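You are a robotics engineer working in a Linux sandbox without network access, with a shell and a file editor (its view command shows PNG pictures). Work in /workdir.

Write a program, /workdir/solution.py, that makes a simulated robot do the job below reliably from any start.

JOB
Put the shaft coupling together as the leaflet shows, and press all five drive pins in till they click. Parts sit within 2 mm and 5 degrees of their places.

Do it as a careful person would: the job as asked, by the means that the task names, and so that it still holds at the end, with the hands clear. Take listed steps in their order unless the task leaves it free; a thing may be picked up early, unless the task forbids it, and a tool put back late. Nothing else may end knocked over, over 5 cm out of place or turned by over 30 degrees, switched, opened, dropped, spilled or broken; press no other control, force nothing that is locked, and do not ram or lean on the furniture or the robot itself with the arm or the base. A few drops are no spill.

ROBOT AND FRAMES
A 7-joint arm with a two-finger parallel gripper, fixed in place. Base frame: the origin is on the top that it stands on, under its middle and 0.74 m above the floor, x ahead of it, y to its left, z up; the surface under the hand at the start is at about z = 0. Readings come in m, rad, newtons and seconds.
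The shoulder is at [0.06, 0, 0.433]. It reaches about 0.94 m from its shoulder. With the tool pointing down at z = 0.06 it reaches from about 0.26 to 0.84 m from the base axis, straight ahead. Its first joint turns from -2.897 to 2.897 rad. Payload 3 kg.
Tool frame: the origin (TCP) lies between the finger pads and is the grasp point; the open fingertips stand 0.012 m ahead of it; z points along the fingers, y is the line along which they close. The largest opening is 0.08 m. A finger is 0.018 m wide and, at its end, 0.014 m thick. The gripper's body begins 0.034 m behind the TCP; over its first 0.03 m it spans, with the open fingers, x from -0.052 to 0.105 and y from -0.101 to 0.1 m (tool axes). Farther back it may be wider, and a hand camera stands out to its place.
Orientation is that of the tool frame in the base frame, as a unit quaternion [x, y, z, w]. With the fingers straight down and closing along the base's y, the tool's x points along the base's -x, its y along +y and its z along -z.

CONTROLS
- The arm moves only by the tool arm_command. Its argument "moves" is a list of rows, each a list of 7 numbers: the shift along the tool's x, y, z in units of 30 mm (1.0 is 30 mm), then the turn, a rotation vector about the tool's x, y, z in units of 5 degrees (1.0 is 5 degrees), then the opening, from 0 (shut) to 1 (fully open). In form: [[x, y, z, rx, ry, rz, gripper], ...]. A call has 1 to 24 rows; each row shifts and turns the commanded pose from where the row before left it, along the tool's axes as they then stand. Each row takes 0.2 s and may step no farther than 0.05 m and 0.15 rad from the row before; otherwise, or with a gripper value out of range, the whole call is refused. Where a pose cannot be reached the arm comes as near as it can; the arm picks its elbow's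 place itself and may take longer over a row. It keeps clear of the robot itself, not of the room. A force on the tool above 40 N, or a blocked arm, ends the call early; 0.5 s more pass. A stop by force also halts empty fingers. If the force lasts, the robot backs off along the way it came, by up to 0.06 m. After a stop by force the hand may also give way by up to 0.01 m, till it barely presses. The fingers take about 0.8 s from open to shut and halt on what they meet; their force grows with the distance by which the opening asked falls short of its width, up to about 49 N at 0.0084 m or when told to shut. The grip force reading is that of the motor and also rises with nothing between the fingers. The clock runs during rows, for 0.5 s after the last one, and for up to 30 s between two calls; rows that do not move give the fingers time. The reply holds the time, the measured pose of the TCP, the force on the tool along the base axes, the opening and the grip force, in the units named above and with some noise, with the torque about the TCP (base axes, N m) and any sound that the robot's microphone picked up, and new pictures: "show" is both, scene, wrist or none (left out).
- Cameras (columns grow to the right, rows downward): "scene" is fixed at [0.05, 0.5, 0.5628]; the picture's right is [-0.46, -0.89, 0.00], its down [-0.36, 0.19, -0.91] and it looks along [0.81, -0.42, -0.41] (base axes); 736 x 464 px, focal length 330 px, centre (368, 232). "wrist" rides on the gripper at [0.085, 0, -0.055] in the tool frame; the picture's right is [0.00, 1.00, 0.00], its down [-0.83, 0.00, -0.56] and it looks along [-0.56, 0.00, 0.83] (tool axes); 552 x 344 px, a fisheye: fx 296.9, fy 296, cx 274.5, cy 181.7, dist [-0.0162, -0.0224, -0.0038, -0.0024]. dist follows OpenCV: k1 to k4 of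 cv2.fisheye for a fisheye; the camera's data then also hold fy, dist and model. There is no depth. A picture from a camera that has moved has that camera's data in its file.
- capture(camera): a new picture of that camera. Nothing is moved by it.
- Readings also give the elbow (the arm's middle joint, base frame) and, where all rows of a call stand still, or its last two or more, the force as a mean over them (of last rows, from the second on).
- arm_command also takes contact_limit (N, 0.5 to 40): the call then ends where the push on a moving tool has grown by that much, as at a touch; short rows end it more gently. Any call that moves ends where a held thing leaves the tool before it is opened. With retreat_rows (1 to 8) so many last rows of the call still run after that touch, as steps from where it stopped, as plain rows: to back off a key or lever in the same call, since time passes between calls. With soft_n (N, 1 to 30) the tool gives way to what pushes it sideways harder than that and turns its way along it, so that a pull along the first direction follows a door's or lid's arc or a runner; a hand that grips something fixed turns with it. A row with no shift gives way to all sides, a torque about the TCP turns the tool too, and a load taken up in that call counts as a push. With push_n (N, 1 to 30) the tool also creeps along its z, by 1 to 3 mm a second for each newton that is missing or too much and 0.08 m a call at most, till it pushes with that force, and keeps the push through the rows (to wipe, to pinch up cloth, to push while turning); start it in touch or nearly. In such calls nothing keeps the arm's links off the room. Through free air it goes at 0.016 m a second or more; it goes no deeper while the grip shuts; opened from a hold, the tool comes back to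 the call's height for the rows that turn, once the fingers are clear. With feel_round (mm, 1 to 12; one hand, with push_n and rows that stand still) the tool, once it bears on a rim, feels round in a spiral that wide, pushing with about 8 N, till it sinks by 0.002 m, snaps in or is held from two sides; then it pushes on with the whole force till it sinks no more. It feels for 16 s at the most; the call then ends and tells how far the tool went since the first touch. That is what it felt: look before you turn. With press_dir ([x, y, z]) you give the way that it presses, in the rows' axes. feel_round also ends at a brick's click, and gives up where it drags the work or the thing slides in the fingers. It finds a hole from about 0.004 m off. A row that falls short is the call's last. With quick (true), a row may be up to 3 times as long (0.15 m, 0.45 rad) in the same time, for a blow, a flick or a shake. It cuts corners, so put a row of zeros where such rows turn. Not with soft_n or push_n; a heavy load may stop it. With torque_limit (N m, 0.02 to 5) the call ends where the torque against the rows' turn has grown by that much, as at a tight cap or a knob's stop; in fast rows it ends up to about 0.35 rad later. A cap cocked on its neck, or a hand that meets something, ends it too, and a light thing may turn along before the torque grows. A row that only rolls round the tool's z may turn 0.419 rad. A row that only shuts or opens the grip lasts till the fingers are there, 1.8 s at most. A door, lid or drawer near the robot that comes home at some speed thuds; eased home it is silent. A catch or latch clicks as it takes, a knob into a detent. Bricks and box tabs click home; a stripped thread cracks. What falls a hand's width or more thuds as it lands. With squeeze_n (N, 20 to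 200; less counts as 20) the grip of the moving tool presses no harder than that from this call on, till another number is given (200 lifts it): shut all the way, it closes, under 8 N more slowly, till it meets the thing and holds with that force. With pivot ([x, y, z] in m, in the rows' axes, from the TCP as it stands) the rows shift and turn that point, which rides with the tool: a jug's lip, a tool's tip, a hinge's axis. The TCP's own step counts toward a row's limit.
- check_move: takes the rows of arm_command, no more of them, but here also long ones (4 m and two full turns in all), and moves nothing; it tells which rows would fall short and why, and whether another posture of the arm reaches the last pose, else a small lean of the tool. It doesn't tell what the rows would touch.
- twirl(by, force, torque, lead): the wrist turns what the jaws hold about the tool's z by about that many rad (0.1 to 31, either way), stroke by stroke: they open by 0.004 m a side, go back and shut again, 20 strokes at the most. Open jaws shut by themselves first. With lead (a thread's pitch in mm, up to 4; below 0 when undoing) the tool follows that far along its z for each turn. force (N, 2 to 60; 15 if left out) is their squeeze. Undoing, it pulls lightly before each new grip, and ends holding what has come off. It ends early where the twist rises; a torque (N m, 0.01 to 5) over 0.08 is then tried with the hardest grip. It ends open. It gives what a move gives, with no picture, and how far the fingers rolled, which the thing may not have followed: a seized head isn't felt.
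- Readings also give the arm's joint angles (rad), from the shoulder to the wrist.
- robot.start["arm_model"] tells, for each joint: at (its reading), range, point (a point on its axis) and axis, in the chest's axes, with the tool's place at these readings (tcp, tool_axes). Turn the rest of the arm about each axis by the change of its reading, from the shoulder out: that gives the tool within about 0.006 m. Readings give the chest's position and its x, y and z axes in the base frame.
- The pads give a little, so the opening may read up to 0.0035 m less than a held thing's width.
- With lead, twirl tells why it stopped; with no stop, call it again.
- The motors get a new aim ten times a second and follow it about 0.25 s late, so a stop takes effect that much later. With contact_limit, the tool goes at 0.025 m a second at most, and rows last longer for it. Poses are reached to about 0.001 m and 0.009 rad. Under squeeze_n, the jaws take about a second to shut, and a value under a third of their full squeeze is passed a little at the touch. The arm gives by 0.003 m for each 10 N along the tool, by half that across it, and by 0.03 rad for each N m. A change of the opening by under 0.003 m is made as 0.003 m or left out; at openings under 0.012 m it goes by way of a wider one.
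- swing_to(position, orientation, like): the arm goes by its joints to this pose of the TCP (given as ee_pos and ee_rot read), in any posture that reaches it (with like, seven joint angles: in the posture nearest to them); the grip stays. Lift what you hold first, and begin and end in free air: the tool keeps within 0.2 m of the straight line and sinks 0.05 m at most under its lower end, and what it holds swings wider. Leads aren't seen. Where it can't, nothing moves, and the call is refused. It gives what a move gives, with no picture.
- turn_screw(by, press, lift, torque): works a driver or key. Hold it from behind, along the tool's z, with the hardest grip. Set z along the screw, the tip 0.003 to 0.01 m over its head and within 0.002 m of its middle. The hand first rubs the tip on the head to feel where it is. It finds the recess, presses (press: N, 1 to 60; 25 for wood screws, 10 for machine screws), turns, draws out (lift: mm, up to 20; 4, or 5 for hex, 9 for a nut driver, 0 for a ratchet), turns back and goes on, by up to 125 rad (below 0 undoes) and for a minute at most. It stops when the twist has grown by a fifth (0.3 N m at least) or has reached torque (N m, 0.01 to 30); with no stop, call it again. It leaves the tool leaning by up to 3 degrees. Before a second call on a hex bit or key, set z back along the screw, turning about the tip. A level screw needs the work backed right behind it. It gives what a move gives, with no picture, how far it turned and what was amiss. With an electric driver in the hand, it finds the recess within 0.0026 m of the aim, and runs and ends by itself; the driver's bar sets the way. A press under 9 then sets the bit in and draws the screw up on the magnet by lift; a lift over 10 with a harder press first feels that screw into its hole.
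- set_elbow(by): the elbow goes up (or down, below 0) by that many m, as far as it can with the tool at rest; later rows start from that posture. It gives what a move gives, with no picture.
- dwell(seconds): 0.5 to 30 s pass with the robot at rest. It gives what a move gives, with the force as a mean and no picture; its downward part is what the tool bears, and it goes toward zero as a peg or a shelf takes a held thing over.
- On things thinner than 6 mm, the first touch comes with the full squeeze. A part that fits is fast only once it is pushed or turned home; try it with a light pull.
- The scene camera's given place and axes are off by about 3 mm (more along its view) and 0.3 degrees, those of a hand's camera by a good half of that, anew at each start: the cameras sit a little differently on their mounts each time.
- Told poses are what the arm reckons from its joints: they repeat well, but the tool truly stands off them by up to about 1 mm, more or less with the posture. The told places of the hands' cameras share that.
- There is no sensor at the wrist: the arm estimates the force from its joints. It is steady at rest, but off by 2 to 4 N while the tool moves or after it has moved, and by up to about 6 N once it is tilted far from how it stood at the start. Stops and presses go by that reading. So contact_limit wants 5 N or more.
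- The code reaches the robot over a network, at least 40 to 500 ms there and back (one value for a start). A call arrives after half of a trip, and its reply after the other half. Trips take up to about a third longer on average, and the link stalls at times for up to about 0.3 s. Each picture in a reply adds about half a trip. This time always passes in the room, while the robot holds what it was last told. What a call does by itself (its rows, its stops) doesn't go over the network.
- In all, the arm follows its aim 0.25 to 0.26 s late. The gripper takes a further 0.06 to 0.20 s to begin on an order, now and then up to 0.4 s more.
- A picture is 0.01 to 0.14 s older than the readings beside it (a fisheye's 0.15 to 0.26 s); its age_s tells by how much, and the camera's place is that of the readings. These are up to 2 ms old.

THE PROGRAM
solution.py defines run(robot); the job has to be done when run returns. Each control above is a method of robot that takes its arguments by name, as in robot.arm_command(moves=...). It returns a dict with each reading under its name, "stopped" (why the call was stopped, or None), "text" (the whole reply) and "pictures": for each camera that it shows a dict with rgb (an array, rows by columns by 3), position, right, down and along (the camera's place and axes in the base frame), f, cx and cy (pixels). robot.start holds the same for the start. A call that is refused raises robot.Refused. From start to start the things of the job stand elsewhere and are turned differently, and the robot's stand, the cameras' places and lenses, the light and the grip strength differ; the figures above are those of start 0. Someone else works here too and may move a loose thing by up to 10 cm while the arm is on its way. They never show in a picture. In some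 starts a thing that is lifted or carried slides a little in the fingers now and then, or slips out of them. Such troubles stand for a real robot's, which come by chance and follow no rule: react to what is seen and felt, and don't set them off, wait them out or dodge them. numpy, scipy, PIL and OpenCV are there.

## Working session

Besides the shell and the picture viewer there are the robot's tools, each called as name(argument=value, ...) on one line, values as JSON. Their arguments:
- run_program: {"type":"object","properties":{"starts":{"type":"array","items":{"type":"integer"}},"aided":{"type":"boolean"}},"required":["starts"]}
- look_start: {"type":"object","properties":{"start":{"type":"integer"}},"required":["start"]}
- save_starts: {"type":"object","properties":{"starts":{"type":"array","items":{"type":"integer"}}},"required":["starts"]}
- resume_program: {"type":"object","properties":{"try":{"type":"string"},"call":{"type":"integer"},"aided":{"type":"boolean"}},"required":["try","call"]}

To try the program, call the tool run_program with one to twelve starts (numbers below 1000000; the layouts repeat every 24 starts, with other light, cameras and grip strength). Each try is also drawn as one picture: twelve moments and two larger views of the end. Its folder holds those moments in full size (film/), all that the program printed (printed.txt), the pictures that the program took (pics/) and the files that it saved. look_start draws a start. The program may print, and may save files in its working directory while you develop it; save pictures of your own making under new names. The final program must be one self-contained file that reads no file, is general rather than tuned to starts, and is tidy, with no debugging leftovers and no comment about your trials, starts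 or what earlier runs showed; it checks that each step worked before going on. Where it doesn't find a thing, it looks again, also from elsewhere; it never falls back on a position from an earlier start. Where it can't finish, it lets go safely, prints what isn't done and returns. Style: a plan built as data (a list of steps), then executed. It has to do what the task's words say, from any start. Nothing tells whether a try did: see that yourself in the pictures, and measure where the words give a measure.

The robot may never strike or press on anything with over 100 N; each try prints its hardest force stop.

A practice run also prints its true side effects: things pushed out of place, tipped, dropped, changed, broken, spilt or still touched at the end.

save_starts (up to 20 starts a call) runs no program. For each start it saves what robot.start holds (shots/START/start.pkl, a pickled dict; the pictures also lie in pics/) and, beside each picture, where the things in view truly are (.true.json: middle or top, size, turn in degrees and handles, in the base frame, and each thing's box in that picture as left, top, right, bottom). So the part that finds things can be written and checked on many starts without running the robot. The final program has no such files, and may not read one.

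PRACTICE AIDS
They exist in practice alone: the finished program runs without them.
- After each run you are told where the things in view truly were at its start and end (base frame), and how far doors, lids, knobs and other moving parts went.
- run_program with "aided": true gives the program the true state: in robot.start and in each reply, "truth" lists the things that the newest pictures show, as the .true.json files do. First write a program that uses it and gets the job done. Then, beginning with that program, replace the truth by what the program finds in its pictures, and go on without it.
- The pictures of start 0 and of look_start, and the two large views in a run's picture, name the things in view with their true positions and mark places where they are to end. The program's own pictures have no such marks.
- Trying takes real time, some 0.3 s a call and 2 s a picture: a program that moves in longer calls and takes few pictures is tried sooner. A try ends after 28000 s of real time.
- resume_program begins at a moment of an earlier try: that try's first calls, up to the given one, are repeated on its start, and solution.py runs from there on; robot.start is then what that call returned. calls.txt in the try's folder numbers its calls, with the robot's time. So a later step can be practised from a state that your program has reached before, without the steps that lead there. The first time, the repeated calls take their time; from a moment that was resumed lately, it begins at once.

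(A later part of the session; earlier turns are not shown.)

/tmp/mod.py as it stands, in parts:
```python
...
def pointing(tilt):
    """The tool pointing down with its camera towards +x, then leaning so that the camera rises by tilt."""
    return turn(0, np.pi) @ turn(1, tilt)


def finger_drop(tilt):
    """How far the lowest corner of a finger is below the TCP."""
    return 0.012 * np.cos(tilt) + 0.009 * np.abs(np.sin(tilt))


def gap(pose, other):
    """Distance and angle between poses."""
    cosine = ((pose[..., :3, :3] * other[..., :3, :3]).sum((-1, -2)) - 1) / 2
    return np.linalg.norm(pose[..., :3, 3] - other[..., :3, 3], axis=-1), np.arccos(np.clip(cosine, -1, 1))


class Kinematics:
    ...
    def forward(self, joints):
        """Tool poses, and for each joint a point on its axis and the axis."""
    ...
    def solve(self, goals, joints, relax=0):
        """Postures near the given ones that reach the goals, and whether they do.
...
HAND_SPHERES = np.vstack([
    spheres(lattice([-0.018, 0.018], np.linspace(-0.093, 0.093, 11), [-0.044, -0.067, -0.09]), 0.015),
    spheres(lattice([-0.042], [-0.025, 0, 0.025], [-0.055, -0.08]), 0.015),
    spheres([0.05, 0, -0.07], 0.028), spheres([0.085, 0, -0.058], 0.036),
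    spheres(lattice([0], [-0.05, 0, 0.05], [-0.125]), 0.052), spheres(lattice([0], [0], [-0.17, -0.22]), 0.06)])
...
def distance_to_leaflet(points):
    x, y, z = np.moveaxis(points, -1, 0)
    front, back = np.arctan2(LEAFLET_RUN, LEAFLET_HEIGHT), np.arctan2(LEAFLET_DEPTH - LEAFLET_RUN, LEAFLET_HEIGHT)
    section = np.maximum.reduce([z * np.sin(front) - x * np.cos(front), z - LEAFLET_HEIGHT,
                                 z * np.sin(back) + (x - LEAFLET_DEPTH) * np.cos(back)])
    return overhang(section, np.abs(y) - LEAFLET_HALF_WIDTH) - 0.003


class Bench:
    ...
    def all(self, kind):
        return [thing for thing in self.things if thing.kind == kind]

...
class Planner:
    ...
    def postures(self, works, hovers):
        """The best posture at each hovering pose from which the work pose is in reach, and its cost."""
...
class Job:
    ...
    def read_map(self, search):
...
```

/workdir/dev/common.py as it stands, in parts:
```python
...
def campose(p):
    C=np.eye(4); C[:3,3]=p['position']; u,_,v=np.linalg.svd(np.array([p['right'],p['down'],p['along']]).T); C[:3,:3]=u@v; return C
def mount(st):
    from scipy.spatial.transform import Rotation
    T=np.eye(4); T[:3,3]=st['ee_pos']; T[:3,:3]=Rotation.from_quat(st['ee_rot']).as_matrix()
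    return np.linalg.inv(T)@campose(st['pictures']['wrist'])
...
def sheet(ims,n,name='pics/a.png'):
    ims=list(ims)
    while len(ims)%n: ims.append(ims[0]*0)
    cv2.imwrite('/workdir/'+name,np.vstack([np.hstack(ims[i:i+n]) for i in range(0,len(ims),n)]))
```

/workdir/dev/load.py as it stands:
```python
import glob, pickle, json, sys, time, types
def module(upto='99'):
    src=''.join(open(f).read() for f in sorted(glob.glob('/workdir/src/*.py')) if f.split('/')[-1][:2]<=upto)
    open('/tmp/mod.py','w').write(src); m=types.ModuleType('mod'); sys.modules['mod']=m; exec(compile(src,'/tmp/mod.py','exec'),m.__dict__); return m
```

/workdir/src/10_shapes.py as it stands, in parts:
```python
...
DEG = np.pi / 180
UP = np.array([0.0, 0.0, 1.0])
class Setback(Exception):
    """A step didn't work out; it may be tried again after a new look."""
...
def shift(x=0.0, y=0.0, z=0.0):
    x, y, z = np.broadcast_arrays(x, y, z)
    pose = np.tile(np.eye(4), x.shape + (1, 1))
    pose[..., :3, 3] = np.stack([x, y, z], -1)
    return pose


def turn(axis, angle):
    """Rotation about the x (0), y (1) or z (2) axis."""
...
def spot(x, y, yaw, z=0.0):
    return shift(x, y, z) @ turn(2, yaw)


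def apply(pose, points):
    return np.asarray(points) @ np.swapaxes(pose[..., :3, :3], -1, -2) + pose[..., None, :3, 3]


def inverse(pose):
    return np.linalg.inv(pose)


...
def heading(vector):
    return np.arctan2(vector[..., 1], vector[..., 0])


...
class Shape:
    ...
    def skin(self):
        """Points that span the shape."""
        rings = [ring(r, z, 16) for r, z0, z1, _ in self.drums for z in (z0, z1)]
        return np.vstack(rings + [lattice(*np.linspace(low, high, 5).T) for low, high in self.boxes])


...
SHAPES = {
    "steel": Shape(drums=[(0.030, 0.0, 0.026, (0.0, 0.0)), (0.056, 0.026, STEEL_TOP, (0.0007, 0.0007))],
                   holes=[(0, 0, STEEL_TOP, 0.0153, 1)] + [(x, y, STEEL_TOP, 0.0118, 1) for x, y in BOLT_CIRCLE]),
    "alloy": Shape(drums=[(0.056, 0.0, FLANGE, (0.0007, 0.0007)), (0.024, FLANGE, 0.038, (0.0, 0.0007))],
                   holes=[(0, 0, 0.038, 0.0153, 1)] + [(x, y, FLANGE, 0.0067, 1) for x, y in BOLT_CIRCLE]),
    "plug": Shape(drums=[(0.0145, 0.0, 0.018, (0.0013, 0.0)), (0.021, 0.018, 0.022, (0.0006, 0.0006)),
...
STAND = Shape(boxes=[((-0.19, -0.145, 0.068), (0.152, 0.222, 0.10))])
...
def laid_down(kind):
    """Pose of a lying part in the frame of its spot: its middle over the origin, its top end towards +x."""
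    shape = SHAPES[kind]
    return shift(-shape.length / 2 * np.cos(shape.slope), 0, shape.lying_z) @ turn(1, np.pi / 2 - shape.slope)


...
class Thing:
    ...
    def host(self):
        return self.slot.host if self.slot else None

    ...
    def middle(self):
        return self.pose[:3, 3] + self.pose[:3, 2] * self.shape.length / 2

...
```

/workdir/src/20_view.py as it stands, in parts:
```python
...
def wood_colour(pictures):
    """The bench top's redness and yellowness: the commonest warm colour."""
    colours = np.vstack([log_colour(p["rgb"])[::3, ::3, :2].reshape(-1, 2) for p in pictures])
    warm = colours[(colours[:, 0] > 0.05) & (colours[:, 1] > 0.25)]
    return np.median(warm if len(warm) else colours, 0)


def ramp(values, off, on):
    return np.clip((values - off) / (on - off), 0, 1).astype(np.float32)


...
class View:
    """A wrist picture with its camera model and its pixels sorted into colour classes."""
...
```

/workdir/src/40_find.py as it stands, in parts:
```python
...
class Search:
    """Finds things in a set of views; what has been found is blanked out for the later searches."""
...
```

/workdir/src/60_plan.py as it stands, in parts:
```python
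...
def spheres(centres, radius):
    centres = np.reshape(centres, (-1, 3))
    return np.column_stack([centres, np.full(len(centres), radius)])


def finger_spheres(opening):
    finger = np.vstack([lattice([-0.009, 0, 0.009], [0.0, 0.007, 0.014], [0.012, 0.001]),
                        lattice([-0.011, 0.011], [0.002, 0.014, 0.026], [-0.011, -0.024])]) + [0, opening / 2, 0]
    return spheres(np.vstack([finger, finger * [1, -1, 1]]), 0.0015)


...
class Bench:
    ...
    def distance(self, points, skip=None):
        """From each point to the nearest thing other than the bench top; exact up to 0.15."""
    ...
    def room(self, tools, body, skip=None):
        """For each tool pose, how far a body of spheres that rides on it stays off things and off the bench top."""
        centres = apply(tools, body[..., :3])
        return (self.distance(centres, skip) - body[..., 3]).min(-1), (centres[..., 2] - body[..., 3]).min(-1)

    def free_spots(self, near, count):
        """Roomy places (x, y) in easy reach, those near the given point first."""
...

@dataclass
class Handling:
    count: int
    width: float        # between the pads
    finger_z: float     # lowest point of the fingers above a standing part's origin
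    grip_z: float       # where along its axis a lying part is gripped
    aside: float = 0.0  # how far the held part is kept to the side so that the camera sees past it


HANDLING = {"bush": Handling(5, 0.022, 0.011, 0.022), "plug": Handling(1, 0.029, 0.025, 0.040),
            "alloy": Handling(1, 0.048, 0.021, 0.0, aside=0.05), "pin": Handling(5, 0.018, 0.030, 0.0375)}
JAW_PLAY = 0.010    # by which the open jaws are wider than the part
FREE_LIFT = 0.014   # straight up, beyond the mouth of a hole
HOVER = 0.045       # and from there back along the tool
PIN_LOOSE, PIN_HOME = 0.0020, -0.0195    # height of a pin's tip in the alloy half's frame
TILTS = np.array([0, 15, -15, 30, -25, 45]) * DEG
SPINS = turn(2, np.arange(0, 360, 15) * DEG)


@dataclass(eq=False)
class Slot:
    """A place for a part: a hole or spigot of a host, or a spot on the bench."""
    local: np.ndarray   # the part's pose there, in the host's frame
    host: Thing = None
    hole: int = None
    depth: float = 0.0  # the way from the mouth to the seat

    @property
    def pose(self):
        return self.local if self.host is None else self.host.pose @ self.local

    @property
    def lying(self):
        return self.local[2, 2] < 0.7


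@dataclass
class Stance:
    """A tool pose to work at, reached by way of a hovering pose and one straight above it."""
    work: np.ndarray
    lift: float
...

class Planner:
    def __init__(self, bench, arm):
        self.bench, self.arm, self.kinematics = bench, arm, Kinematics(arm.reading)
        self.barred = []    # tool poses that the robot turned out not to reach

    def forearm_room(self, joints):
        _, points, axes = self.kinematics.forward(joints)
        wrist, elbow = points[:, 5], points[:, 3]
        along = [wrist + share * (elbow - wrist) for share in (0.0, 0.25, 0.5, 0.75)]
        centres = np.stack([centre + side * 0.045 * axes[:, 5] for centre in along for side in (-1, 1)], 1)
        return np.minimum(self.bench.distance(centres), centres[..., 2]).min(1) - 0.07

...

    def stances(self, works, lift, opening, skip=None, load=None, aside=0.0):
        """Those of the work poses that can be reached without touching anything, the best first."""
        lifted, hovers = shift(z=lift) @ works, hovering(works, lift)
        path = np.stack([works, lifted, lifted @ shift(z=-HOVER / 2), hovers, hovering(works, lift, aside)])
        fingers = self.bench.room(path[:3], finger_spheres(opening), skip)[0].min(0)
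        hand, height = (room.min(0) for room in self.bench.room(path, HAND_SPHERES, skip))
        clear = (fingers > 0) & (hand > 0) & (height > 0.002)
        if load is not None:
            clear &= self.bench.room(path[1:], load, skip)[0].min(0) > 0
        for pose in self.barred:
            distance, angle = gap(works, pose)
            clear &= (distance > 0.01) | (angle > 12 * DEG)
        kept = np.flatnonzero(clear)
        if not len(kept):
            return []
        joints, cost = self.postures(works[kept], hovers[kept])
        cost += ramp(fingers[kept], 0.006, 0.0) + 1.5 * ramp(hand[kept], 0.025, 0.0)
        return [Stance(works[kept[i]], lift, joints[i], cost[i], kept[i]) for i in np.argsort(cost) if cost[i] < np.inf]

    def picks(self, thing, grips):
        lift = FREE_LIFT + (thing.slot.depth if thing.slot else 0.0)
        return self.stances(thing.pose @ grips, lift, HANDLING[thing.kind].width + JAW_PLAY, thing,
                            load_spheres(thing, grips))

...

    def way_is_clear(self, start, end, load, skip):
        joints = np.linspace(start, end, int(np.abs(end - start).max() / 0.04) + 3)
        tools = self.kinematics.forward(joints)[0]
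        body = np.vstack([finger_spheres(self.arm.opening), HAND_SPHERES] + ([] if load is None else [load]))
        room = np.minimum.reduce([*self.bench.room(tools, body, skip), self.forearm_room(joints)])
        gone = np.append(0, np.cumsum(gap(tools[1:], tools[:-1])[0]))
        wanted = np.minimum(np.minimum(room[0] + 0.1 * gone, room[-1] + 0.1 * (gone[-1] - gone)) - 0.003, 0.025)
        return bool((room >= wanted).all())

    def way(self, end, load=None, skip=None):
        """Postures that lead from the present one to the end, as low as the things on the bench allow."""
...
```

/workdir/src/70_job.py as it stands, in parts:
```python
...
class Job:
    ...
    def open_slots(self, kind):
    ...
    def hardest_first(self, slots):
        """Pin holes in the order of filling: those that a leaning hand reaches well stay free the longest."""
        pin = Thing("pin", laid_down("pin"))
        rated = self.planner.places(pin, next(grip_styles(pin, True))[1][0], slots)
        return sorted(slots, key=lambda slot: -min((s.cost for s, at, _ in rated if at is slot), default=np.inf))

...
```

```bash
cd /workdir && cat > dev/mk_maps.py <<'EOF'
from common import *
m=module('70'); globals().update(m.__dict__)
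class R:
    class Refused(Exception): pass
for s in map(int,sys.argv[1:]):
    L=pickle.load(open(f'runs/008_start{s}/log.pkl','rb')); r=R(); r.start=L[0][1]; M=mount(r.start); P=[x['pictures']['wrist'] for n,x in L[1:]]
    j=Job(r); j.wood=wood_colour(P)
    j.read_map(Search([View(p,campose(p)@inverse(M),0.08,j.wood,np.zeros(6)) for p in P])); b=j.bench
    T=[t for n,x in L for t in x['truth']]
    for k in('steel','alloy'):
        t=j.bench.all(k)[0]; t.pose=t.pose@turn(2,[x for x in T if x['name'][:5]==k][0]['yaw']*DEG)
    pickle.dump(({k:v for k,v in r.start.items() if k!='pictures'},[(t.kind,t.pose) for t in b.things],b.leaflet,b.posts,b.inland),open(f'/tmp/map{s}.pkl','wb'))
EOF
cat >> dev/common.py <<'EOF'
class FakeRobot:
    class Refused(Exception): pass
def load_job(m,s):
    st,things,leaf,posts,inland=pickle.load(open(f'/tmp/map{s}.pkl','rb')); r=FakeRobot(); r.start=st; j=m.Job(r); b=j.bench
    b.things=[m.Thing(k,p) for k,p in things]; b.leaflet,b.posts,b.inland=leaf,posts,inland; j.steel=b.all('steel')[0]; return j
def draw_map(m,things,leaf,posts,S=520,label=''):
    im=np.full((int(1.0*S),int(1.25*S),3),255,np.uint8); px=lambda p:(int((0.8-p[1])*S),int((1.0-p[0])*S))
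    col={'pin':(0,0,0),'bush':(0,100,255),'plug':(0,180,200),'block':(60,140,60),'steel':(90,90,90),'alloy':(190,190,190)}
    for k,pose in things:
        sh=m.SHAPES[k]
        for part in [m.Shape(drums=[d]) for d in sh.drums] or [sh]:
            cv2.fillConvexPoly(im,cv2.convexHull(np.array([px(p) for p in m.apply(pose,part.skin())])),col[k])
    if leaf is not None: cv2.polylines(im,[cv2.convexHull(np.array([px(p) for p in m.apply(leaf,m.LEAFLET_SKIN)]))],True,(255,0,0))
    for c in posts: cv2.circle(im,px(c),int(.015*S),(0,255-int(c[2]*1000),255),1)
    cv2.polylines(im,[cv2.convexHull(np.array([px(p) for p in m.STAND.skin()]))],True,(0,0,0)); cv2.putText(im,label,(5,20),0,.7,(0,0,0)); im[0]=im[:,0]=0
    return im
EOF
export OMP_NUM_THREADS=1; (python dev/mk_maps.py 24 25 26 27 28 29 & python dev/mk_maps.py 30 31 32 33 34 35; wait); cd dev; python -c "
from common import *
m=module('70')
sheet([draw_map(m,*pickle.load(open(f'/tmp/map{s}.pkl','rb'))[1:4],label=str(s)) for s in (24,25,27,29,33,35)],3)"
```

```text
(no output)
```

View /workdir/pics/a.png

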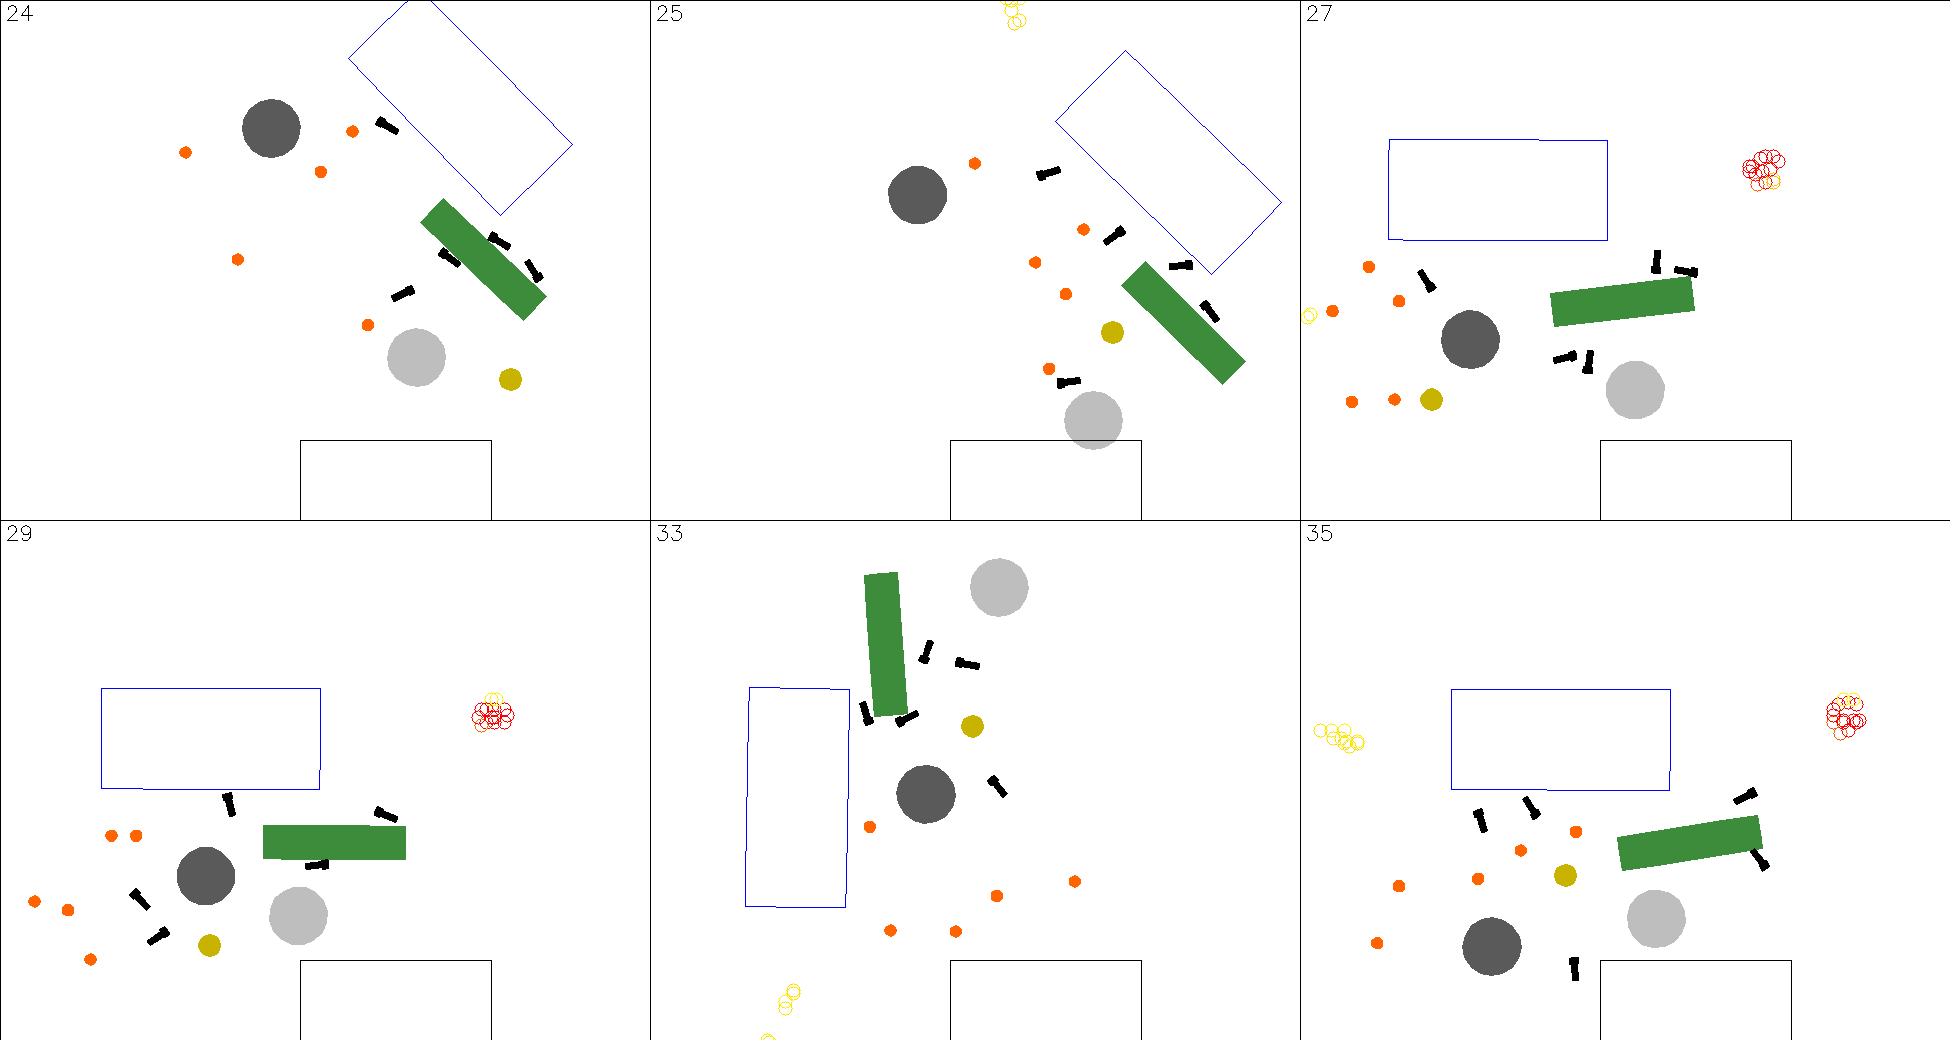

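```bash
cd /workdir && python - <<'EOF'
p='/workdir/src/60_plan.py'; s=open(p).read()
a=s.index('@dataclass\nclass Transfer:'); b=s.index('class Planner:')
s=s[:a]+'''@dataclass
class Grip:
    pose: np.ndarray    # of the tool, in the thing's frame
    width: float        # of the thing between the pads
    play: float = 0.010  # by which the open jaws are wider than that

    @property
    def opening(self):
        return self.width + self.play


@dataclass
class Transfer:
    thing: Thing
    grip: Grip
    pick: Stance
    slot: Slot
    spin: np.ndarray    # of the thing about its axis, in the slot
    place: Stance
    cost: float


def hovering(work, lift, aside=0.0):
    return shift(z=lift) @ work @ shift(-aside, 0, -HOVER)


def entry(slot, grip):
    """How far the part can be led into the slot before the fingers come too near to the host."""
    return np.clip(apply(grip.pose, finger_spheres(0.02)[:, :3])[:, 2].min() - 0.0025, 0.0, slot.depth)


def release_pose(slot, spin, grip):
    return shift(z=slot.depth - entry(slot, grip)) @ slot.pose @ spin @ grip.pose


def load_spheres(thing, grip):
    return spheres(apply(inverse(grip.pose), thing.shape.skin()), 0.002)


def lying_grip(thing, station, yaw, tilt, aside=0.0):
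    """The tool's pose in a lying thing's frame, over a station on its axis, with the fingers just off the bench."""
    x, y, _ = apply(thing.pose, [[0, 0, station]])[0]
    height = thing.pose[2, 3] - thing.shape.lying_z + 0.0018 + finger_drop(tilt)
    return inverse(thing.pose) @ spot(x, y, thing.yaw + yaw, height) @ shift(aside) @ pointing(tilt)


def standing_grips(thing):
    """Grips with which the thing can be stood up, as (cost, grip)."""
    handling = HANDLING[thing.kind]
    if thing.lying:
        return [(cost, Grip(lying_grip(thing, handling.grip_z, np.pi, tilt * DEG), handling.width))
                for cost, tilt in ((0.0, 45), (0.5, 35))]
    return [(lean_cost(tilt), Grip(shift(z=handling.finger_z + finger_drop(tilt)) @ pointing(tilt), handling.width))
            for tilt in TILTS]


def shifting_grips(thing):
    """Grips that only serve to take a lying thing out of a tight corner: across it, or by its two ends."""
    shape, handling = thing.shape, HANDLING[thing.kind]
    holds = [(0.0, min(handling.grip_z, shape.length - 0.005), 0.0, 0.0, handling.width)]
    if thing.kind == "pin":
        holds += [(0.3, station, 0.0, 0.0, 2 * shape.drums[0][0]) for station in (0.019, 0.008)]
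    if thing.kind != "plug":
        holds += [(0.4 + 60 * abs(aside), shape.length / 2, np.pi / 2, aside, shape.length)
                  for aside in (0.0, 0.004, -0.004, 0.0075, -0.0075)]
    grips = [(cost + lean_cost(tilt) + tight, Grip(lying_grip(thing, station, yaw + flip, tilt, aside), width, play))
             for cost, station, yaw, aside, width in holds for flip in (0.0, np.pi) for tilt in TILTS
             for tight, play in ((0.0, 0.010), (0.7, 0.005))]
    return sorted(grips, key=lambda pair: pair[0])


def lean_cost(tilt):
    return abs(tilt) * (1.2 if tilt > 0 else 1.8)


'''+s[b:]
a=s.index('    def picks(self'); b=s.index('    def way_is_clear')
s=s[:a]+'''    def picks(self, thing, grip):
        """Stances for taking the thing with this grip, from any side if it stands."""
        works = thing.pose @ (SPINS[:1] if thing.lying else SPINS) @ grip.pose
        lift = FREE_LIFT + (thing.slot.depth if thing.slot else 0.0)
        return self.stances(works, lift, grip.opening, thing, load_spheres(thing, grip))

    def places(self, thing, grip, slots):
        """Stances for setting the thing, so gripped, into slots of one kind, as (stance, slot, spin)."""
        options, way_in = list(product(slots, SPINS[:1] if slots[0].lying else SPINS)), entry(slots[0], grip)
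        works = shift(z=slots[0].depth - way_in) @ np.array([slot.pose @ spin for slot, spin in options]) @ grip.pose
        stances = self.stances(works, way_in + FREE_LIFT, grip.opening, thing, load_spheres(thing, grip),
                               HANDLING[thing.kind].aside if slots[0].host else 0.0)
        return [(stance, *options[stance.index]) for stance in stances]

    def transfer(self, things, slots):
        """The best way to take one of the things straight to one of the slots, or None."""
        best, known = None, {}
        for thing in things if slots else []:
            for style, grip in shifting_grips(thing) if slots[0].lying else standing_grips(thing):
                picks = self.picks(thing, grip) if best is None or style + 0.5 < best.cost else []
                key = np.round(grip.pose, 3).tobytes()
                if picks and key not in known:
                    known[key] = self.places(thing, grip, slots)[:48]
                for pick, (place, slot, spin) in product(picks, known.get(key, [])):
                    if thing.kind == "alloy" and slot.host and place.index != pick.index:
                        continue    # keyed: it has to arrive turned as the slot is
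                    cost = (style + pick.cost + place.cost + 0.03 * np.abs(pick.joints - self.arm.joints).sum()
                            + 0.08 * np.abs(place.joints - pick.joints).sum())
                    if best is None or cost < best.cost:
                        side = SPINS[pick.index]
                        best = Transfer(thing, replace(grip, pose=side @ grip.pose), pick, slot, spin @ inverse(side),
                                        place, cost)
        return best

    def stopovers(self, thing, lying):
        """Spots on the bench from which the thing is easy to take on."""
        rest = laid_down(thing.kind) if lying else np.eye(4)
        poses = np.array([spot(x, y, yaw) @ rest for x, y in self.bench.free_spots(thing.middle, 5)
                          for yaw in np.arange(12 if lying else 1) * 30 * DEG]).reshape(-1, 4, 4)
        poses = poses[self.bench.distance(apply(poses, thing.shape.skin()), thing).min(-1) > 0.025]
        if lying and len(poses):
            grip = standing_grips(Thing(thing.kind, rest))[0][1]
            picks = self.stances(poses @ grip.pose, FREE_LIFT, grip.opening, thing)
            poses = [poses[pick.index] for pick in picks if pick.cost < picks[0].cost + 0.6]
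        return [Slot(pose) for pose in poses]

    def next_transfer(self, things, goals, halfway=()):
        """Straight to a goal if that can be done with ease; else to a better place to go on from."""
        options = [(0.0, self.transfer(things, goals))]

        def best():
            rated = [(extra + option.cost, option) for extra, option in options if option is not None]
            return min(rated, key=lambda pair: pair[0], default=(np.inf, None))

        if best()[0] > 3.0:
            options.append((2.0, self.transfer([thing for thing in things if thing.lying], list(halfway))))
        for thing, lying in product(things, (False, True)):
            cost, option = best()
            wanted = thing.lying if lying else thing.kind != "pin"
            if wanted and cost > 3.5 and (option is None or option.pick.cost > 1.2):
                options.append((2.5, self.transfer([thing], self.stopovers(thing, lying))))
        return best()[1]

'''+s[b:]
s=s.replace('''JAW_PLAY = 0.010    # by which the open jaws are wider than the part
''','')
s=s.replace('''        clear = (fingers > 0) & (hand > 0) & (height > 0.002)
        if load is not None:
            clear &= self.bench.room(path[1:], load, skip)[0].min(0) > 0
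''','''        clear = (fingers > -0.001) & (hand > 0) & (height > 0.002)
        if load is not None:
            clear &= self.bench.room(path[2:], load, skip)[0].min(0) > -0.003
''')
s=s.replace('''        fingers = self.bench.room(path[:3], finger_spheres(opening), skip)[0].min(0)
''','''        fingers = self.bench.room(path[:3], finger_spheres(opening), skip)[0].min(0)
        if not (fingers > -0.001).any():
            return []
''')
s=s.replace("cost += ramp(fingers[kept], 0.006, 0.0) +","cost += 1.5 * ramp(fingers[kept], 0.007, -0.001) ** 2 +")
open(p,'w').write(s)
EOF
cat > dev/t_plan.py <<'EOF'
from common import *
m=module('70'); globals().update(m.__dict__)
def tilt(T): return np.degrees(np.arcsin(T[2,0]))
for s in map(int,sys.argv[1:]):
    j=load_job(m,s); out=''; t0=time.time()
    for kind,n in [('bush',5),('plug',1),('alloy',1),('pin',5)]:
        for it in range(20):
            w=[t for t in j.bench.all(kind) if not t.done]
            if not w: break
            goals,half=j.open_slots(kind),[]
            if kind=='pin':
                w=[p for p in w if p.slot] or w; g,*half=j.hardest_first(goals); goals=[g]
            t=j.planner.next_transfer(w,goals,half)
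            if t is None: out+=f' {kind} FAIL{[x.middle for x in w]}'; break
            a=b=9
            try:
                j.arm.reading=dict(j.arm.reading,opening=t.grip.opening); a=len(j.planner.way(t.pick.joints)); j.arm.reading['joint angles']=t.pick.joints
                b=len(j.planner.way(t.place.joints,load_spheres(t.thing,t.grip),t.thing))
            except Setback: print('NOWAY',np.array(j.arm.joints),t.pick.joints,t.place.joints)
            j.arm.reading['joint angles']=t.place.joints
            if kind=='pin' or t.cost>2.5 or t.slot not in goals: out+=f' {kind[0]}{"" if t.slot in goals else ">H" if t.slot.host else f">B{t.grip.width*1000:.0f}"}:{t.pick.cost:.1f}+{t.place.cost:.1f}/{tilt(t.pick.work):.0f}'+('' if a+b==2 else f'v{a-1}{b-1}')
            t.thing.pose=t.slot.pose@t.spin; t.thing.slot=t.slot if t.slot.host else None; t.thing.done=t.slot in goals
            if kind=='pin' and t.thing.done: t.thing.pose=shift(z=PIN_HOME-PIN_LOOSE)@t.thing.pose
    print(s,out,f'{time.time()-t0:.0f}s',flush=True)
EOF
sed -i 's/next(grip_styles(pin, True))\[1\]\[0\]/standing_grips(pin)[0][1]/' src/70_job.py
export OMP_NUM_THREADS=1; (python dev/t_plan.py 24 25 26 27 28 29 > /tmp/a.txt 2>&1 & python dev/t_plan.py 30 31 32 33 34 35 > /tmp/b.txt 2>&1; wait); cat /tmp/a.txt /tmp/b.txt
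```

```text
24  p>B18:0.2+0.0/-0 p>H:0.2+0.2/45v10 p:0.0+0.5/0 p>B43:0.4+0.0/-15v01 p>H:0.2+0.2/45v11 p:0.0+0.2/0 p>B43:0.7+0.0/15v11 p:0.3+0.6/45v02 p>B43:1.9+0.0/0 p:0.2+0.4/45v10 p>B43:2.2+0.0/0v10 p:0.2+0.2/45v11 59s
25  a:2.5+0.4/45v01 p>H:0.3+0.2/45v10 p:0.0+0.0/0 p>B18:0.5+0.0/-0 p:0.1+0.8/45v11 p>B43:0.0+0.0/45 p:0.2+0.8/45v11 p>B43:0.5+0.0/0v11 p:0.2+0.6/45v10 pin FAIL[array([ 0.49, -0.22,  0.01])] 70s
26  p:0.7+0.8/45v12 p:1.9+0.7/45v11 p:0.6+0.5/45v20 p>B18:0.5+0.0/0 p:0.0+0.2/45v11 p>B18:0.8+0.1/30v10 p:0.2+0.0/45 47s
27  p>B18:0.6+0.0/-0v10 p:0.5+1.3/45 p>B18:0.8+0.0/-0v10 p:0.4+1.3/45 p>B43:0.2+0.0/0 p:0.3+0.6/45v01 p>B12:0.4+0.0/0v01 p:0.4+0.1/45v01 p>B43:0.5+0.0/0v11 p:0.3+0.0/45v12 61s
28  a:1.2+0.3/45v01 p:0.5+1.9/45v11 p:1.4+1.1/45v11 p>B12:0.5+0.0/0v20 p:0.4+1.0/45v02 p>B12:0.6+0.0/-0v21 p:0.1+0.8/45v11 p>B12:0.9+0.0/0v10 p:0.4+0.7/45v01 66s
29  p:0.8+1.6/45v01 p>B18:0.2+0.1/30 p:0.5+1.4/45 p>B43:1.5+0.0/-0v11 p:0.2+0.7/45v11 p>B43:2.2+0.1/0 p:0.5+0.3/45v02 pin FAIL[array([0.45, 0.36, 0.01])] 74s
30  b:1.4+0.9/30v01 p>H:0.0+0.3/35v10 p:0.0+0.0/0 p>H:0.9+0.2/45v11 p:0.0+0.0/0 p:0.4+0.7/45v11 p>B18:0.1+0.0/15v10 p:0.0+0.4/45v01 p>B18:1.3+0.0/-0 p:0.4+0.2/45v11 53s
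31  p>H:0.2+0.0/35v01 p:0.0+0.0/0 p>B43:0.7+0.0/-0 p:0.5+0.8/45v01 p>B12:0.5+0.0/-0v10 p:0.2+0.3/45v11 p:2.2+0.3/35v11 p>B43:0.6+0.0/0 p:0.2+0.1/45v10 66s
32  p:0.7+1.5/35v11 p>B18:0.2+0.0/0v11 p:0.5+1.3/45v01 p>B12:0.7+0.0/0 p:0.4+0.3/45v01 p>B43:1.0+0.1/-15v11 p:0.6+0.2/45v01 pin FAIL[array([0.5 , 0.26, 0.01])] 58s
33  p>B43:0.3+0.0/-0v10 p:0.1+1.4/45v11 p>B18:0.0+0.0/-0 p:0.2+0.8/45v11 p>B12:0.5+0.0/0 p:0.4+0.8/45v11 p>B43:0.4+0.0/15v10 p:0.2+0.2/45v10 p>B43:1.3+0.0/0 p:0.4+0.1/45 79s
NOWAY [ 0.14  1.15 -0.01  1.22  0.1   1.56  0.08] [ 0.14  1.15 -0.01  1.22  0.1   1.56  0.08] [-0.43  0.87  0.76  2.49 -2.34 -0.16  0.55]
34  p:1.2+1.2/35 p>B12:0.9+0.0/-0v11 p:0.4+1.7/45v18 p>B12:0.8+0.0/-0v10 p:0.5+0.6/45v01 p>B18:1.7+0.0/15v02 p:0.4+0.6/45v02 p>B18:4.2+0.0/30v11 p:0.0+0.0/45 93s
NOWAY [-0.25  0.56  0.05  2.41  0.47  0.39  0.41] [-0.25  0.56  0.05  2.41  0.47  0.39  0.41] [-0.63  0.59  0.04  2.33  0.5   0.41  0.5 ]
NOWAY [-0.76  0.8  -0.02  1.97  0.62  1.09  0.29] [-0.76  0.8  -0.02  1.97  0.62  1.09  0.29] [ 1.38  0.53  0.26  2.17 -0.79  1.08 -3.5 ]
NOWAY [ 1.38  0.53  0.26  2.17 -0.79  1.08 -3.5 ] [-0.77  0.54  0.02  2.74  1.85  0.81 -0.19] [ 1.02  0.35 -0.05  2.49  1.19  0.77 -2.7 ]
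35  p>B12:0.0+0.0/0 p>H:0.4+0.0/45v10 p:0.0+0.3/0 p>B18:0.5+0.2/15v18 p:0.1+1.3/45v08 p:1.7+0.5/45v88 p:1.9+0.1/35v01 pin FAIL[array([0.14, 0.27, 0.01])] 84s
```

```bash
cd /workdir && cat > dev/t_why.py <<'EOF'
from common import *
m=module('70'); globals().update(m.__dict__)
def tilt(T): return np.degrees(np.arcsin(T[2,0]))
for s,at in [(25,(.49,-.22)),(29,(.45,.36)),(32,(.5,.26)),(35,(.14,.27))]:
    j=load_job(m,s); b=j.bench; pin=min(b.all('pin'),key=lambda t:np.linalg.norm(t.middle[:2]-at))
    b.things=[pin,j.steel,b.all('block')[0],Thing('alloy',shift(z=.05)@j.steel.pose)]
    print(s,pin.middle*1000,pin.yaw/DEG,'leaflet dist tip/head',distance_to_leaflet(apply(inverse(b.leaflet)@pin.pose,[[0,0,0],[0,0,.043]]))*1000)
    rows=[]
    for c,g in shifting_grips(pin):
        if g.play>.006: continue
        w=(pin.pose@g.pose)[None]; l=shift(z=FREE_LIFT)@w; h=hovering(w,FREE_LIFT); path=np.stack([w,l,h])
        f=b.room(path[:2],finger_spheres(g.opening),pin)[0].min(); d=b.distance(apply(path,HAND_SPHERES[:,:3]),pin)-HAND_SPHERES[:,3]; ht=b.room(path,HAND_SPHERES)[1].min()
        i=np.unravel_index(d.argmin(),d.shape)
        rows.append((min(f,d.min(),ht),g.width,tilt(w[0]),heading(w[0,:3,0])/DEG,f,d.min(),ht,i[0],HAND_SPHERES[i[2],:3],w,h))
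    for r in sorted(rows,key=lambda r:-r[0])[:4]:
        print(f'   w{r[1]*1000:.0f} tilt {r[2]:.0f} yaw {r[3]:.0f} f {r[4]*1000:.1f} hand {r[5]*1000:.1f} ht {r[6]*1000:.1f} at {r[7]} {r[8]*1000}',j.planner.postures(r[9],r[10]))
EOF
python dev/t_why.py
```

```text
25 [ 488.91 -220.24    7.8 ] -84.37525877139863 leaflet dist tip/head [40.01 13.55]
   w12 tilt 30 yaw -84 f -3.5 hand 0.6 ht 28.3 at 0 [ 18. -93. -44.] (array([[-0.4 ,  0.61,  0.02,  2.31, -1.66,  0.47, -0.45]]), array([0.35]))
   w12 tilt 30 yaw -84 f 4.7 hand -6.7 ht 28.3 at 0 [ 18. -93. -44.] (array([[-0.43,  0.62,  0.02,  2.3 , -1.66,  0.47, -0.47]]), array([0.36]))
   w43 tilt 30 yaw 6 f -6.8 hand -5.0 ht 28.3 at 0 [ 18.  93. -44.] (array([[-0.51,  0.61,  0.02,  2.3 ,  2.22,  0.34,  0.35]]), array([0.46]))
   w43 tilt 30 yaw 6 f -6.8 hand -2.0 ht 28.3 at 0 [ 18.  93. -44.] (array([[-0.52,  0.61,  0.02,  2.31,  2.23,  0.35,  0.35]]), array([0.46]))
29 [452.48 358.08   7.8 ] 14.999999999999998 leaflet dist tip/head [43.92 10.04]
   w12 tilt 30 yaw 15 f 12.4 hand -0.9 ht 28.3 at 0 [-42. -25. -80.] (array([[ 0.75,  0.68, -0.03,  2.15, -2.22,  0.27, -0.49]]), array([0.46]))
   w12 tilt 0 yaw -165 f 12.0 hand -3.2 ht 35.8 at 0 [ 85.   0. -58.] (array([[0.74, 0.67, 0.  , 2.21, 0.  , 0.26, 0.48]]), array([0.]))
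   w12 tilt 15 yaw -165 f 24.1 hand -3.7 ht 38.6 at 0 [-42. -25. -55.] (array([[0.72, 0.71, 0.  , 2.03, 0.19, 0.64, 0.29]]), array([0.05]))
   w18 tilt -25 yaw -165 f -4.0 hand -3.9 ht -2.9 at 0 [ 85.   0. -58.] (array([[ 1.12,  0.82, -0.43,  1.93, -2.43, -0.09, -3.23]]), array([0.92]))
32 [495.15 261.41   7.8 ] -40.83769149083498 leaflet dist tip/head [43.39 17.15]
   w12 tilt 30 yaw -41 f -0.5 hand -3.9 ht 28.3 at 0 [ 18. -93. -44.] (array([[ 0.6 ,  0.66,  0.04,  2.2 , -1.32,  0.56, -0.56]]), array([0.29]))
   w43 tilt 15 yaw 49 f -4.0 hand -1.3 ht 38.6 at 0 [ 85.   0. -58.] (array([[0.64, 0.68, 0.05, 2.21, 1.59, 0.02, 1.37]]), array([0.36]))
   w43 tilt 15 yaw 49 f -4.0 hand 0.9 ht 38.6 at 0 [ 85.   0. -58.] (array([[0.63, 0.67, 0.07, 2.21, 1.62, 0.01, 1.34]]), array([0.37]))
   w43 tilt 15 yaw 49 f -4.0 hand 2.9 ht 38.6 at 0 [ 85.   0. -58.] (array([[0.61, 0.67, 0.08, 2.21, 1.65, 0.  , 1.3 ]]), array([0.38]))
35 [136.09 272.13   7.8 ] 4.162308509165005 leaflet dist tip/head [318.59 283.53]
   w43 tilt -0 yaw 94 f 41.2 hand -4.7 ht 35.8 at 0 [ 85.   0. -58.] (array([[ 1.44,  0.55,  0.1 ,  2.56,  2.2 , -0.06,  0.83]]), array([0.53]))
   w43 tilt 45 yaw -86 f 46.3 hand -6.4 ht 10.8 at 0 [   0.  -50. -125.] (array([[ 1.39,  0.63,  0.01,  2.37, -0.22,  0.93, -0.03]]), array([0.06]))
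   w43 tilt 45 yaw -86 f 43.2 hand -6.5 ht 10.8 at 0 [ 85.   0. -58.] (array([[ 1.38,  0.63,  0.01,  2.38, -0.23,  0.92, -0.03]]), array([0.06]))
   w43 tilt -15 yaw 94 f 35.2 hand -6.8 ht 13.7 at 0 [ 85.   0. -58.] (array([[ 1.38,  0.43, -0.09,  2.8 , -0.31,  0.17, -3.18]]), array([1.2]))
```

```bash
cd /workdir && python - <<'EOF'
p='/workdir/src/60_plan.py'; s=open(p).read()
a=s.index('def lying_grip('); b=s.index('def standing_grips')
s=s[:a]+'''def lying_grip(thing, station, yaw, tilt, aside=0.0, roll=0.0):
    """The tool's pose in a lying thing's frame, over a station on its axis, with the fingers just off the bench."""
    x, y = (thing.pose[i, 3] + station * thing.pose[i, 2] for i in (0, 1))
    height = thing.pose[2, 3] - thing.shape.lying_z + 0.0018 + finger_drop(tilt) + 0.024 * np.abs(roll)
    return inverse(thing.pose) @ spot(x, y, thing.yaw + yaw, height) @ shift(aside) @ turn(0, roll) @ pointing(tilt)


'''+s[b:]
a=s.index('def shifting_grips('); b=s.index('def lean_cost')
s=s[:a]+'''def shifting_holds(thing):
    """Families of grips that only take a lying thing out of a tight corner, as (width, costs, tool poses)."""
    shape, handling = thing.shape, HANDLING[thing.kind]
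    holds = [(0.0, handling.width, [min(handling.grip_z, shape.length - 0.005)], 0.0, [0.0], [0, 8, -8])]
    if thing.kind == "pin":
        holds.append((0.3, 2 * shape.drums[0][0], [0.019, 0.008], 0.0, [0.0], [0, 8, -8]))
    if thing.kind != "plug":
        holds.append((0.4, shape.length, [shape.length / 2], np.pi / 2, [0.0, 0.004, -0.004, 0.0075, -0.0075], [0]))
    for cost, width, stations, yaw, asides, rolls in holds:
        station, aside, roll, skew, flip, tilt = np.array(list(product(
            stations, asides, np.multiply(rolls, DEG), np.array([0, 12, -12]) * DEG, (0.0, np.pi),
            np.arange(-22.5, 46, 7.5) * DEG))).T
        yield (width, cost + lean_cost(tilt) + 50 * np.abs(aside) + 5 * np.abs(roll) + 3 * np.abs(skew),
               lying_grip(thing, station, yaw + flip + skew, tilt, aside, roll))


'''+s[b:]
s=s.replace("return abs(tilt) * (1.2 if tilt > 0 else 1.8)","return np.maximum(1.2 * tilt, -1.8 * tilt)")
a=s.index('    def stances(self'); b=s.index('    def picks(self')
s=s[:a]+'''    def stances(self, works, lift, opening, skip=None, load=None, aside=0.0, extra=0.0):
        """Those of the work poses that can be reached without touching anything, the best first."""
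        lifted = shift(z=lift) @ works
        fingers = self.bench.room(np.stack([works, lifted]), finger_spheres(opening), skip)[0].min(0)
        clear = fingers > -0.001
        for pose in self.barred:
            distance, angle = gap(works, pose)
            clear &= (distance > 0.01) | (angle > 12 * DEG)
        kept = np.flatnonzero(clear)
        cost = (extra + 1.5 * ramp(fingers, 0.007, -0.001) ** 2)[kept]
        path = np.stack([works, lifted, hovering(works, lift), hovering(works, lift, aside)][:4 if aside else 3])[:, kept]
        hand, height = (room.min(0) for room in self.bench.room(path, HAND_SPHERES, skip))
        cost = np.where((hand > 0) & (height > 0.002), cost + 1.5 * ramp(hand, 0.025, 0.0), np.inf)
        if load is not None:
            cost[self.bench.room(path[2:], load, skip)[0].min(0) < 0] = np.inf
        order = np.argsort(cost)[:min((cost < np.inf).sum(), 120)]
        if not len(order):
            return []
        joints, strain = self.postures(path[0, order], path[2, order])
        stances = [Stance(works[index], lift, posture, total, index)
                   for index, posture, total in zip(kept[order], joints, cost[order] + strain) if total < np.inf]
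        return sorted(stances, key=lambda stance: stance.cost)

    def shifting_grips(self, thing):
        """The few best grips for taking a lying thing to another spot, as (cost, grip)."""
        rated = []
        for (tight, play), (width, costs, poses) in product(((0.0, 0.010), (0.7, 0.005)), shifting_holds(thing)):
            if not rated or min(rated, key=lambda option: option[0])[0] > tight + costs.min() + 0.4:
                stances = self.stances(thing.pose @ poses, FREE_LIFT, width + play, thing, extra=costs + tight)
                rated += [(s.cost, costs[s.index] + tight, Grip(poses[s.index], width, play)) for s in stances[:3]]
        return [option[1:] for option in sorted(rated, key=lambda option: option[0])[:3]]

'''+s[b:]
s=s.replace("in shifting_grips(thing) if slots","in self.shifting_grips(thing) if slots")
a=s.index('    def way_is_clear')
s=s[:a]+'''    def way_is_clear(self, start, end, load, skip, margin):
        """Whether a swing keeps the margin; near ends that have less room than that, it has to gain room."""
        joints = np.linspace(start, end, int(np.abs(end - start).max() / 0.04) + 3)
        tools = self.kinematics.forward(joints)[0]
        body = np.vstack([finger_spheres(self.arm.opening), HAND_SPHERES] + ([] if load is None else [load]))
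        room = np.minimum.reduce([*self.bench.room(tools, body, skip), self.forearm_room(joints)])
        gone = np.append(0, np.cumsum(gap(tools[1:], tools[:-1])[0]))
        near_ends = np.minimum(room[0] + 0.1 * gone, room[-1] + 0.1 * (gone[-1] - gone)) - 0.003
        return bool((room >= np.minimum(near_ends, margin)).all())

    def way(self, end, load=None, skip=None):
        """Postures that lead from the present one to the end, as low as the things on the bench allow."""
        def raised(joints, margin):
            tool = self.kinematics.forward(joints[None])[0][0]
            outward = np.append(tool[:2, 3] - self.kinematics.points[0, :2], 0)
            inward = outward * np.clip(0.52 / np.linalg.norm(outward) - 1, -0.2, 0.8)
            offsets = np.array([rise * UP + pull * inward for rise in (0.06, 0.13, 0.21, 0.30) for pull in (0, 1)])
            vias, reached = self.kinematics.solve(shift(*offsets.T) @ tool, np.tile(joints, (len(offsets), 1)), 6)
            return [(0.0, [])] + [(0.1 + np.linalg.norm(offset), [via]) for offset, via, ok in
                                  zip(offsets, vias, reached) if ok and self.way_is_clear(joints, via, load, skip, margin)]

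        start = self.arm.joints
        for margin in (0.025, 0.012, 0.003):
            if self.way_is_clear(start, end, load, skip, margin):
                return [end]
            pairs = sorted(product(raised(start, margin), raised(end, margin)), key=lambda pair: pair[0][0] + pair[1][0])
            for (_, out), (_, back) in pairs[1:]:
                if self.way_is_clear((out or [start])[0], (back or [end])[0], load, skip, margin):
                    return out + back + [end]
        raise Setback("no clear way there")
'''
open(p,'w').write(s)
EOF
export OMP_NUM_THREADS=1; (python dev/t_plan.py 24 25 26 27 28 29 > /tmp/a.txt 2>&1 & python dev/t_plan.py 30 31 32 33 34 35 > /tmp/b.txt 2>&1; wait); cat /tmp/a.txt /tmp/b.txt
```

```text
24  p>B18:0.2+0.0/-0 p>H:0.2+0.2/45v10 p:0.0+0.5/0 p>B43:0.4+0.0/-7v01 p>H:0.2+0.2/45v11 p:0.0+0.2/0 p>B43:0.3+0.0/7v10 p:0.3+0.6/45v12 p>B43:0.9+0.0/0v10 p:0.2+0.4/45v11 p>B43:1.4+0.1/7 p:0.2+0.2/45v11 78s
25  a:2.5+0.4/45v01 p>H:0.3+0.2/45v10 p:0.0+0.0/0 p>B18:0.5+0.0/-0 p:0.1+0.8/45v11 p>B43:0.0+0.0/45 p:0.2+0.8/45v11 p>B43:0.3+0.0/7v10 p:0.2+0.6/45v10 p>B12:1.8+0.0/-0v10 p:0.3+0.2/45v10 66s
26  p:0.7+0.8/45v12 p:1.9+0.7/45v11 p:0.6+0.5/45v20 p>B18:0.5+0.0/0 p:0.0+0.2/45v11 p>B18:0.2+0.1/22v10 p:0.2+0.0/45 45s
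27  p>B18:0.6+0.0/-0v10 p:0.5+1.3/45 p>B18:0.8+0.0/-0v10 p:0.4+1.3/45 p>B18:0.8+0.0/-0v01 p:0.3+0.6/45v01 p>B12:0.4+0.0/0v01 p:0.4+0.1/45v01 p>B43:0.5+0.0/0v11 p:0.3+0.0/45v12 61s
28  a:1.2+0.3/45v01 p:0.5+1.9/45v11 p:1.4+1.1/45v11 p>B12:0.5+0.0/0v20 p:0.4+1.0/45v02 p>B18:0.1+0.1/38v11 p:0.4+0.8/45v11 p>B12:0.9+0.0/0v10 p:0.4+0.7/45v01 55s
29  p:0.8+1.6/45v01 p>B12:0.2+0.1/7 p:0.2+1.4/45v10 p>B43:0.3+0.1/7v11 p:0.6+0.7/45v11 p>B12:1.5+0.0/7v12 p:0.2+0.3/45v12 p>B43:1.3+0.0/7v21 p:0.3+0.1/45v11 68s
30  b:1.4+0.9/30v01 p>H:0.0+0.3/35v10 p:0.0+0.0/0 p>H:0.9+0.2/45v11 p:0.0+0.0/0 p:0.4+0.7/45v11 p>B18:0.1+0.0/15v10 p:0.0+0.4/45v01 p>B18:1.0+0.1/7 p:0.5+0.2/45v01 61s
31  p>H:0.2+0.0/35v01 p:0.0+0.0/0 p>B43:0.7+0.0/-0 p:0.5+0.8/45v01 p>B43:0.3+0.0/7v10 p:0.2+0.3/45v11 p:2.2+0.3/35v11 p>B43:0.6+0.0/0 p:0.2+0.1/45v10 62s
32  p:0.7+1.5/35v11 p>B18:0.2+0.0/0v11 p:0.5+1.3/45v01 p>B18:0.5+0.1/-7 p:0.4+0.3/45v01 p>B43:1.0+0.1/-15v11 p:0.6+0.2/45v01 p>B12:1.7+0.1/-7 p:0.4+0.1/45 55s
33  p>B43:0.3+0.0/-0v10 p:0.1+1.4/45v11 p>B18:0.0+0.0/-0 p:0.2+0.8/45v11 p>B18:0.1+0.1/0 p:0.4+0.8/45v01 p>B43:0.3+0.0/7v10 p:0.2+0.2/45v10 p>B43:1.3+0.0/0 p:0.4+0.1/45 78s
34  p:1.2+1.2/35 p>B18:1.1+0.0/0v11 p:0.4+1.7/45v02 p>B18:0.8+0.1/7v11 p:0.1+0.6/45 p>B12:0.9+0.0/-0v11 p:0.4+0.6/45v12 p>B12:0.8+0.0/-0v10 p:0.5+0.0/45v01 59s
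35  p>B18:0.9+0.0/-0 p:0.3+2.1/45 p>B12:0.0+0.0/0v10 p:0.4+1.3/45v11 p:1.7+0.5/45v11 p>B18:0.2+0.1/22v11 p:0.0+0.1/45 p>B43:2.6+0.0/-15v11 p:0.5+0.0/45v10 64s
```

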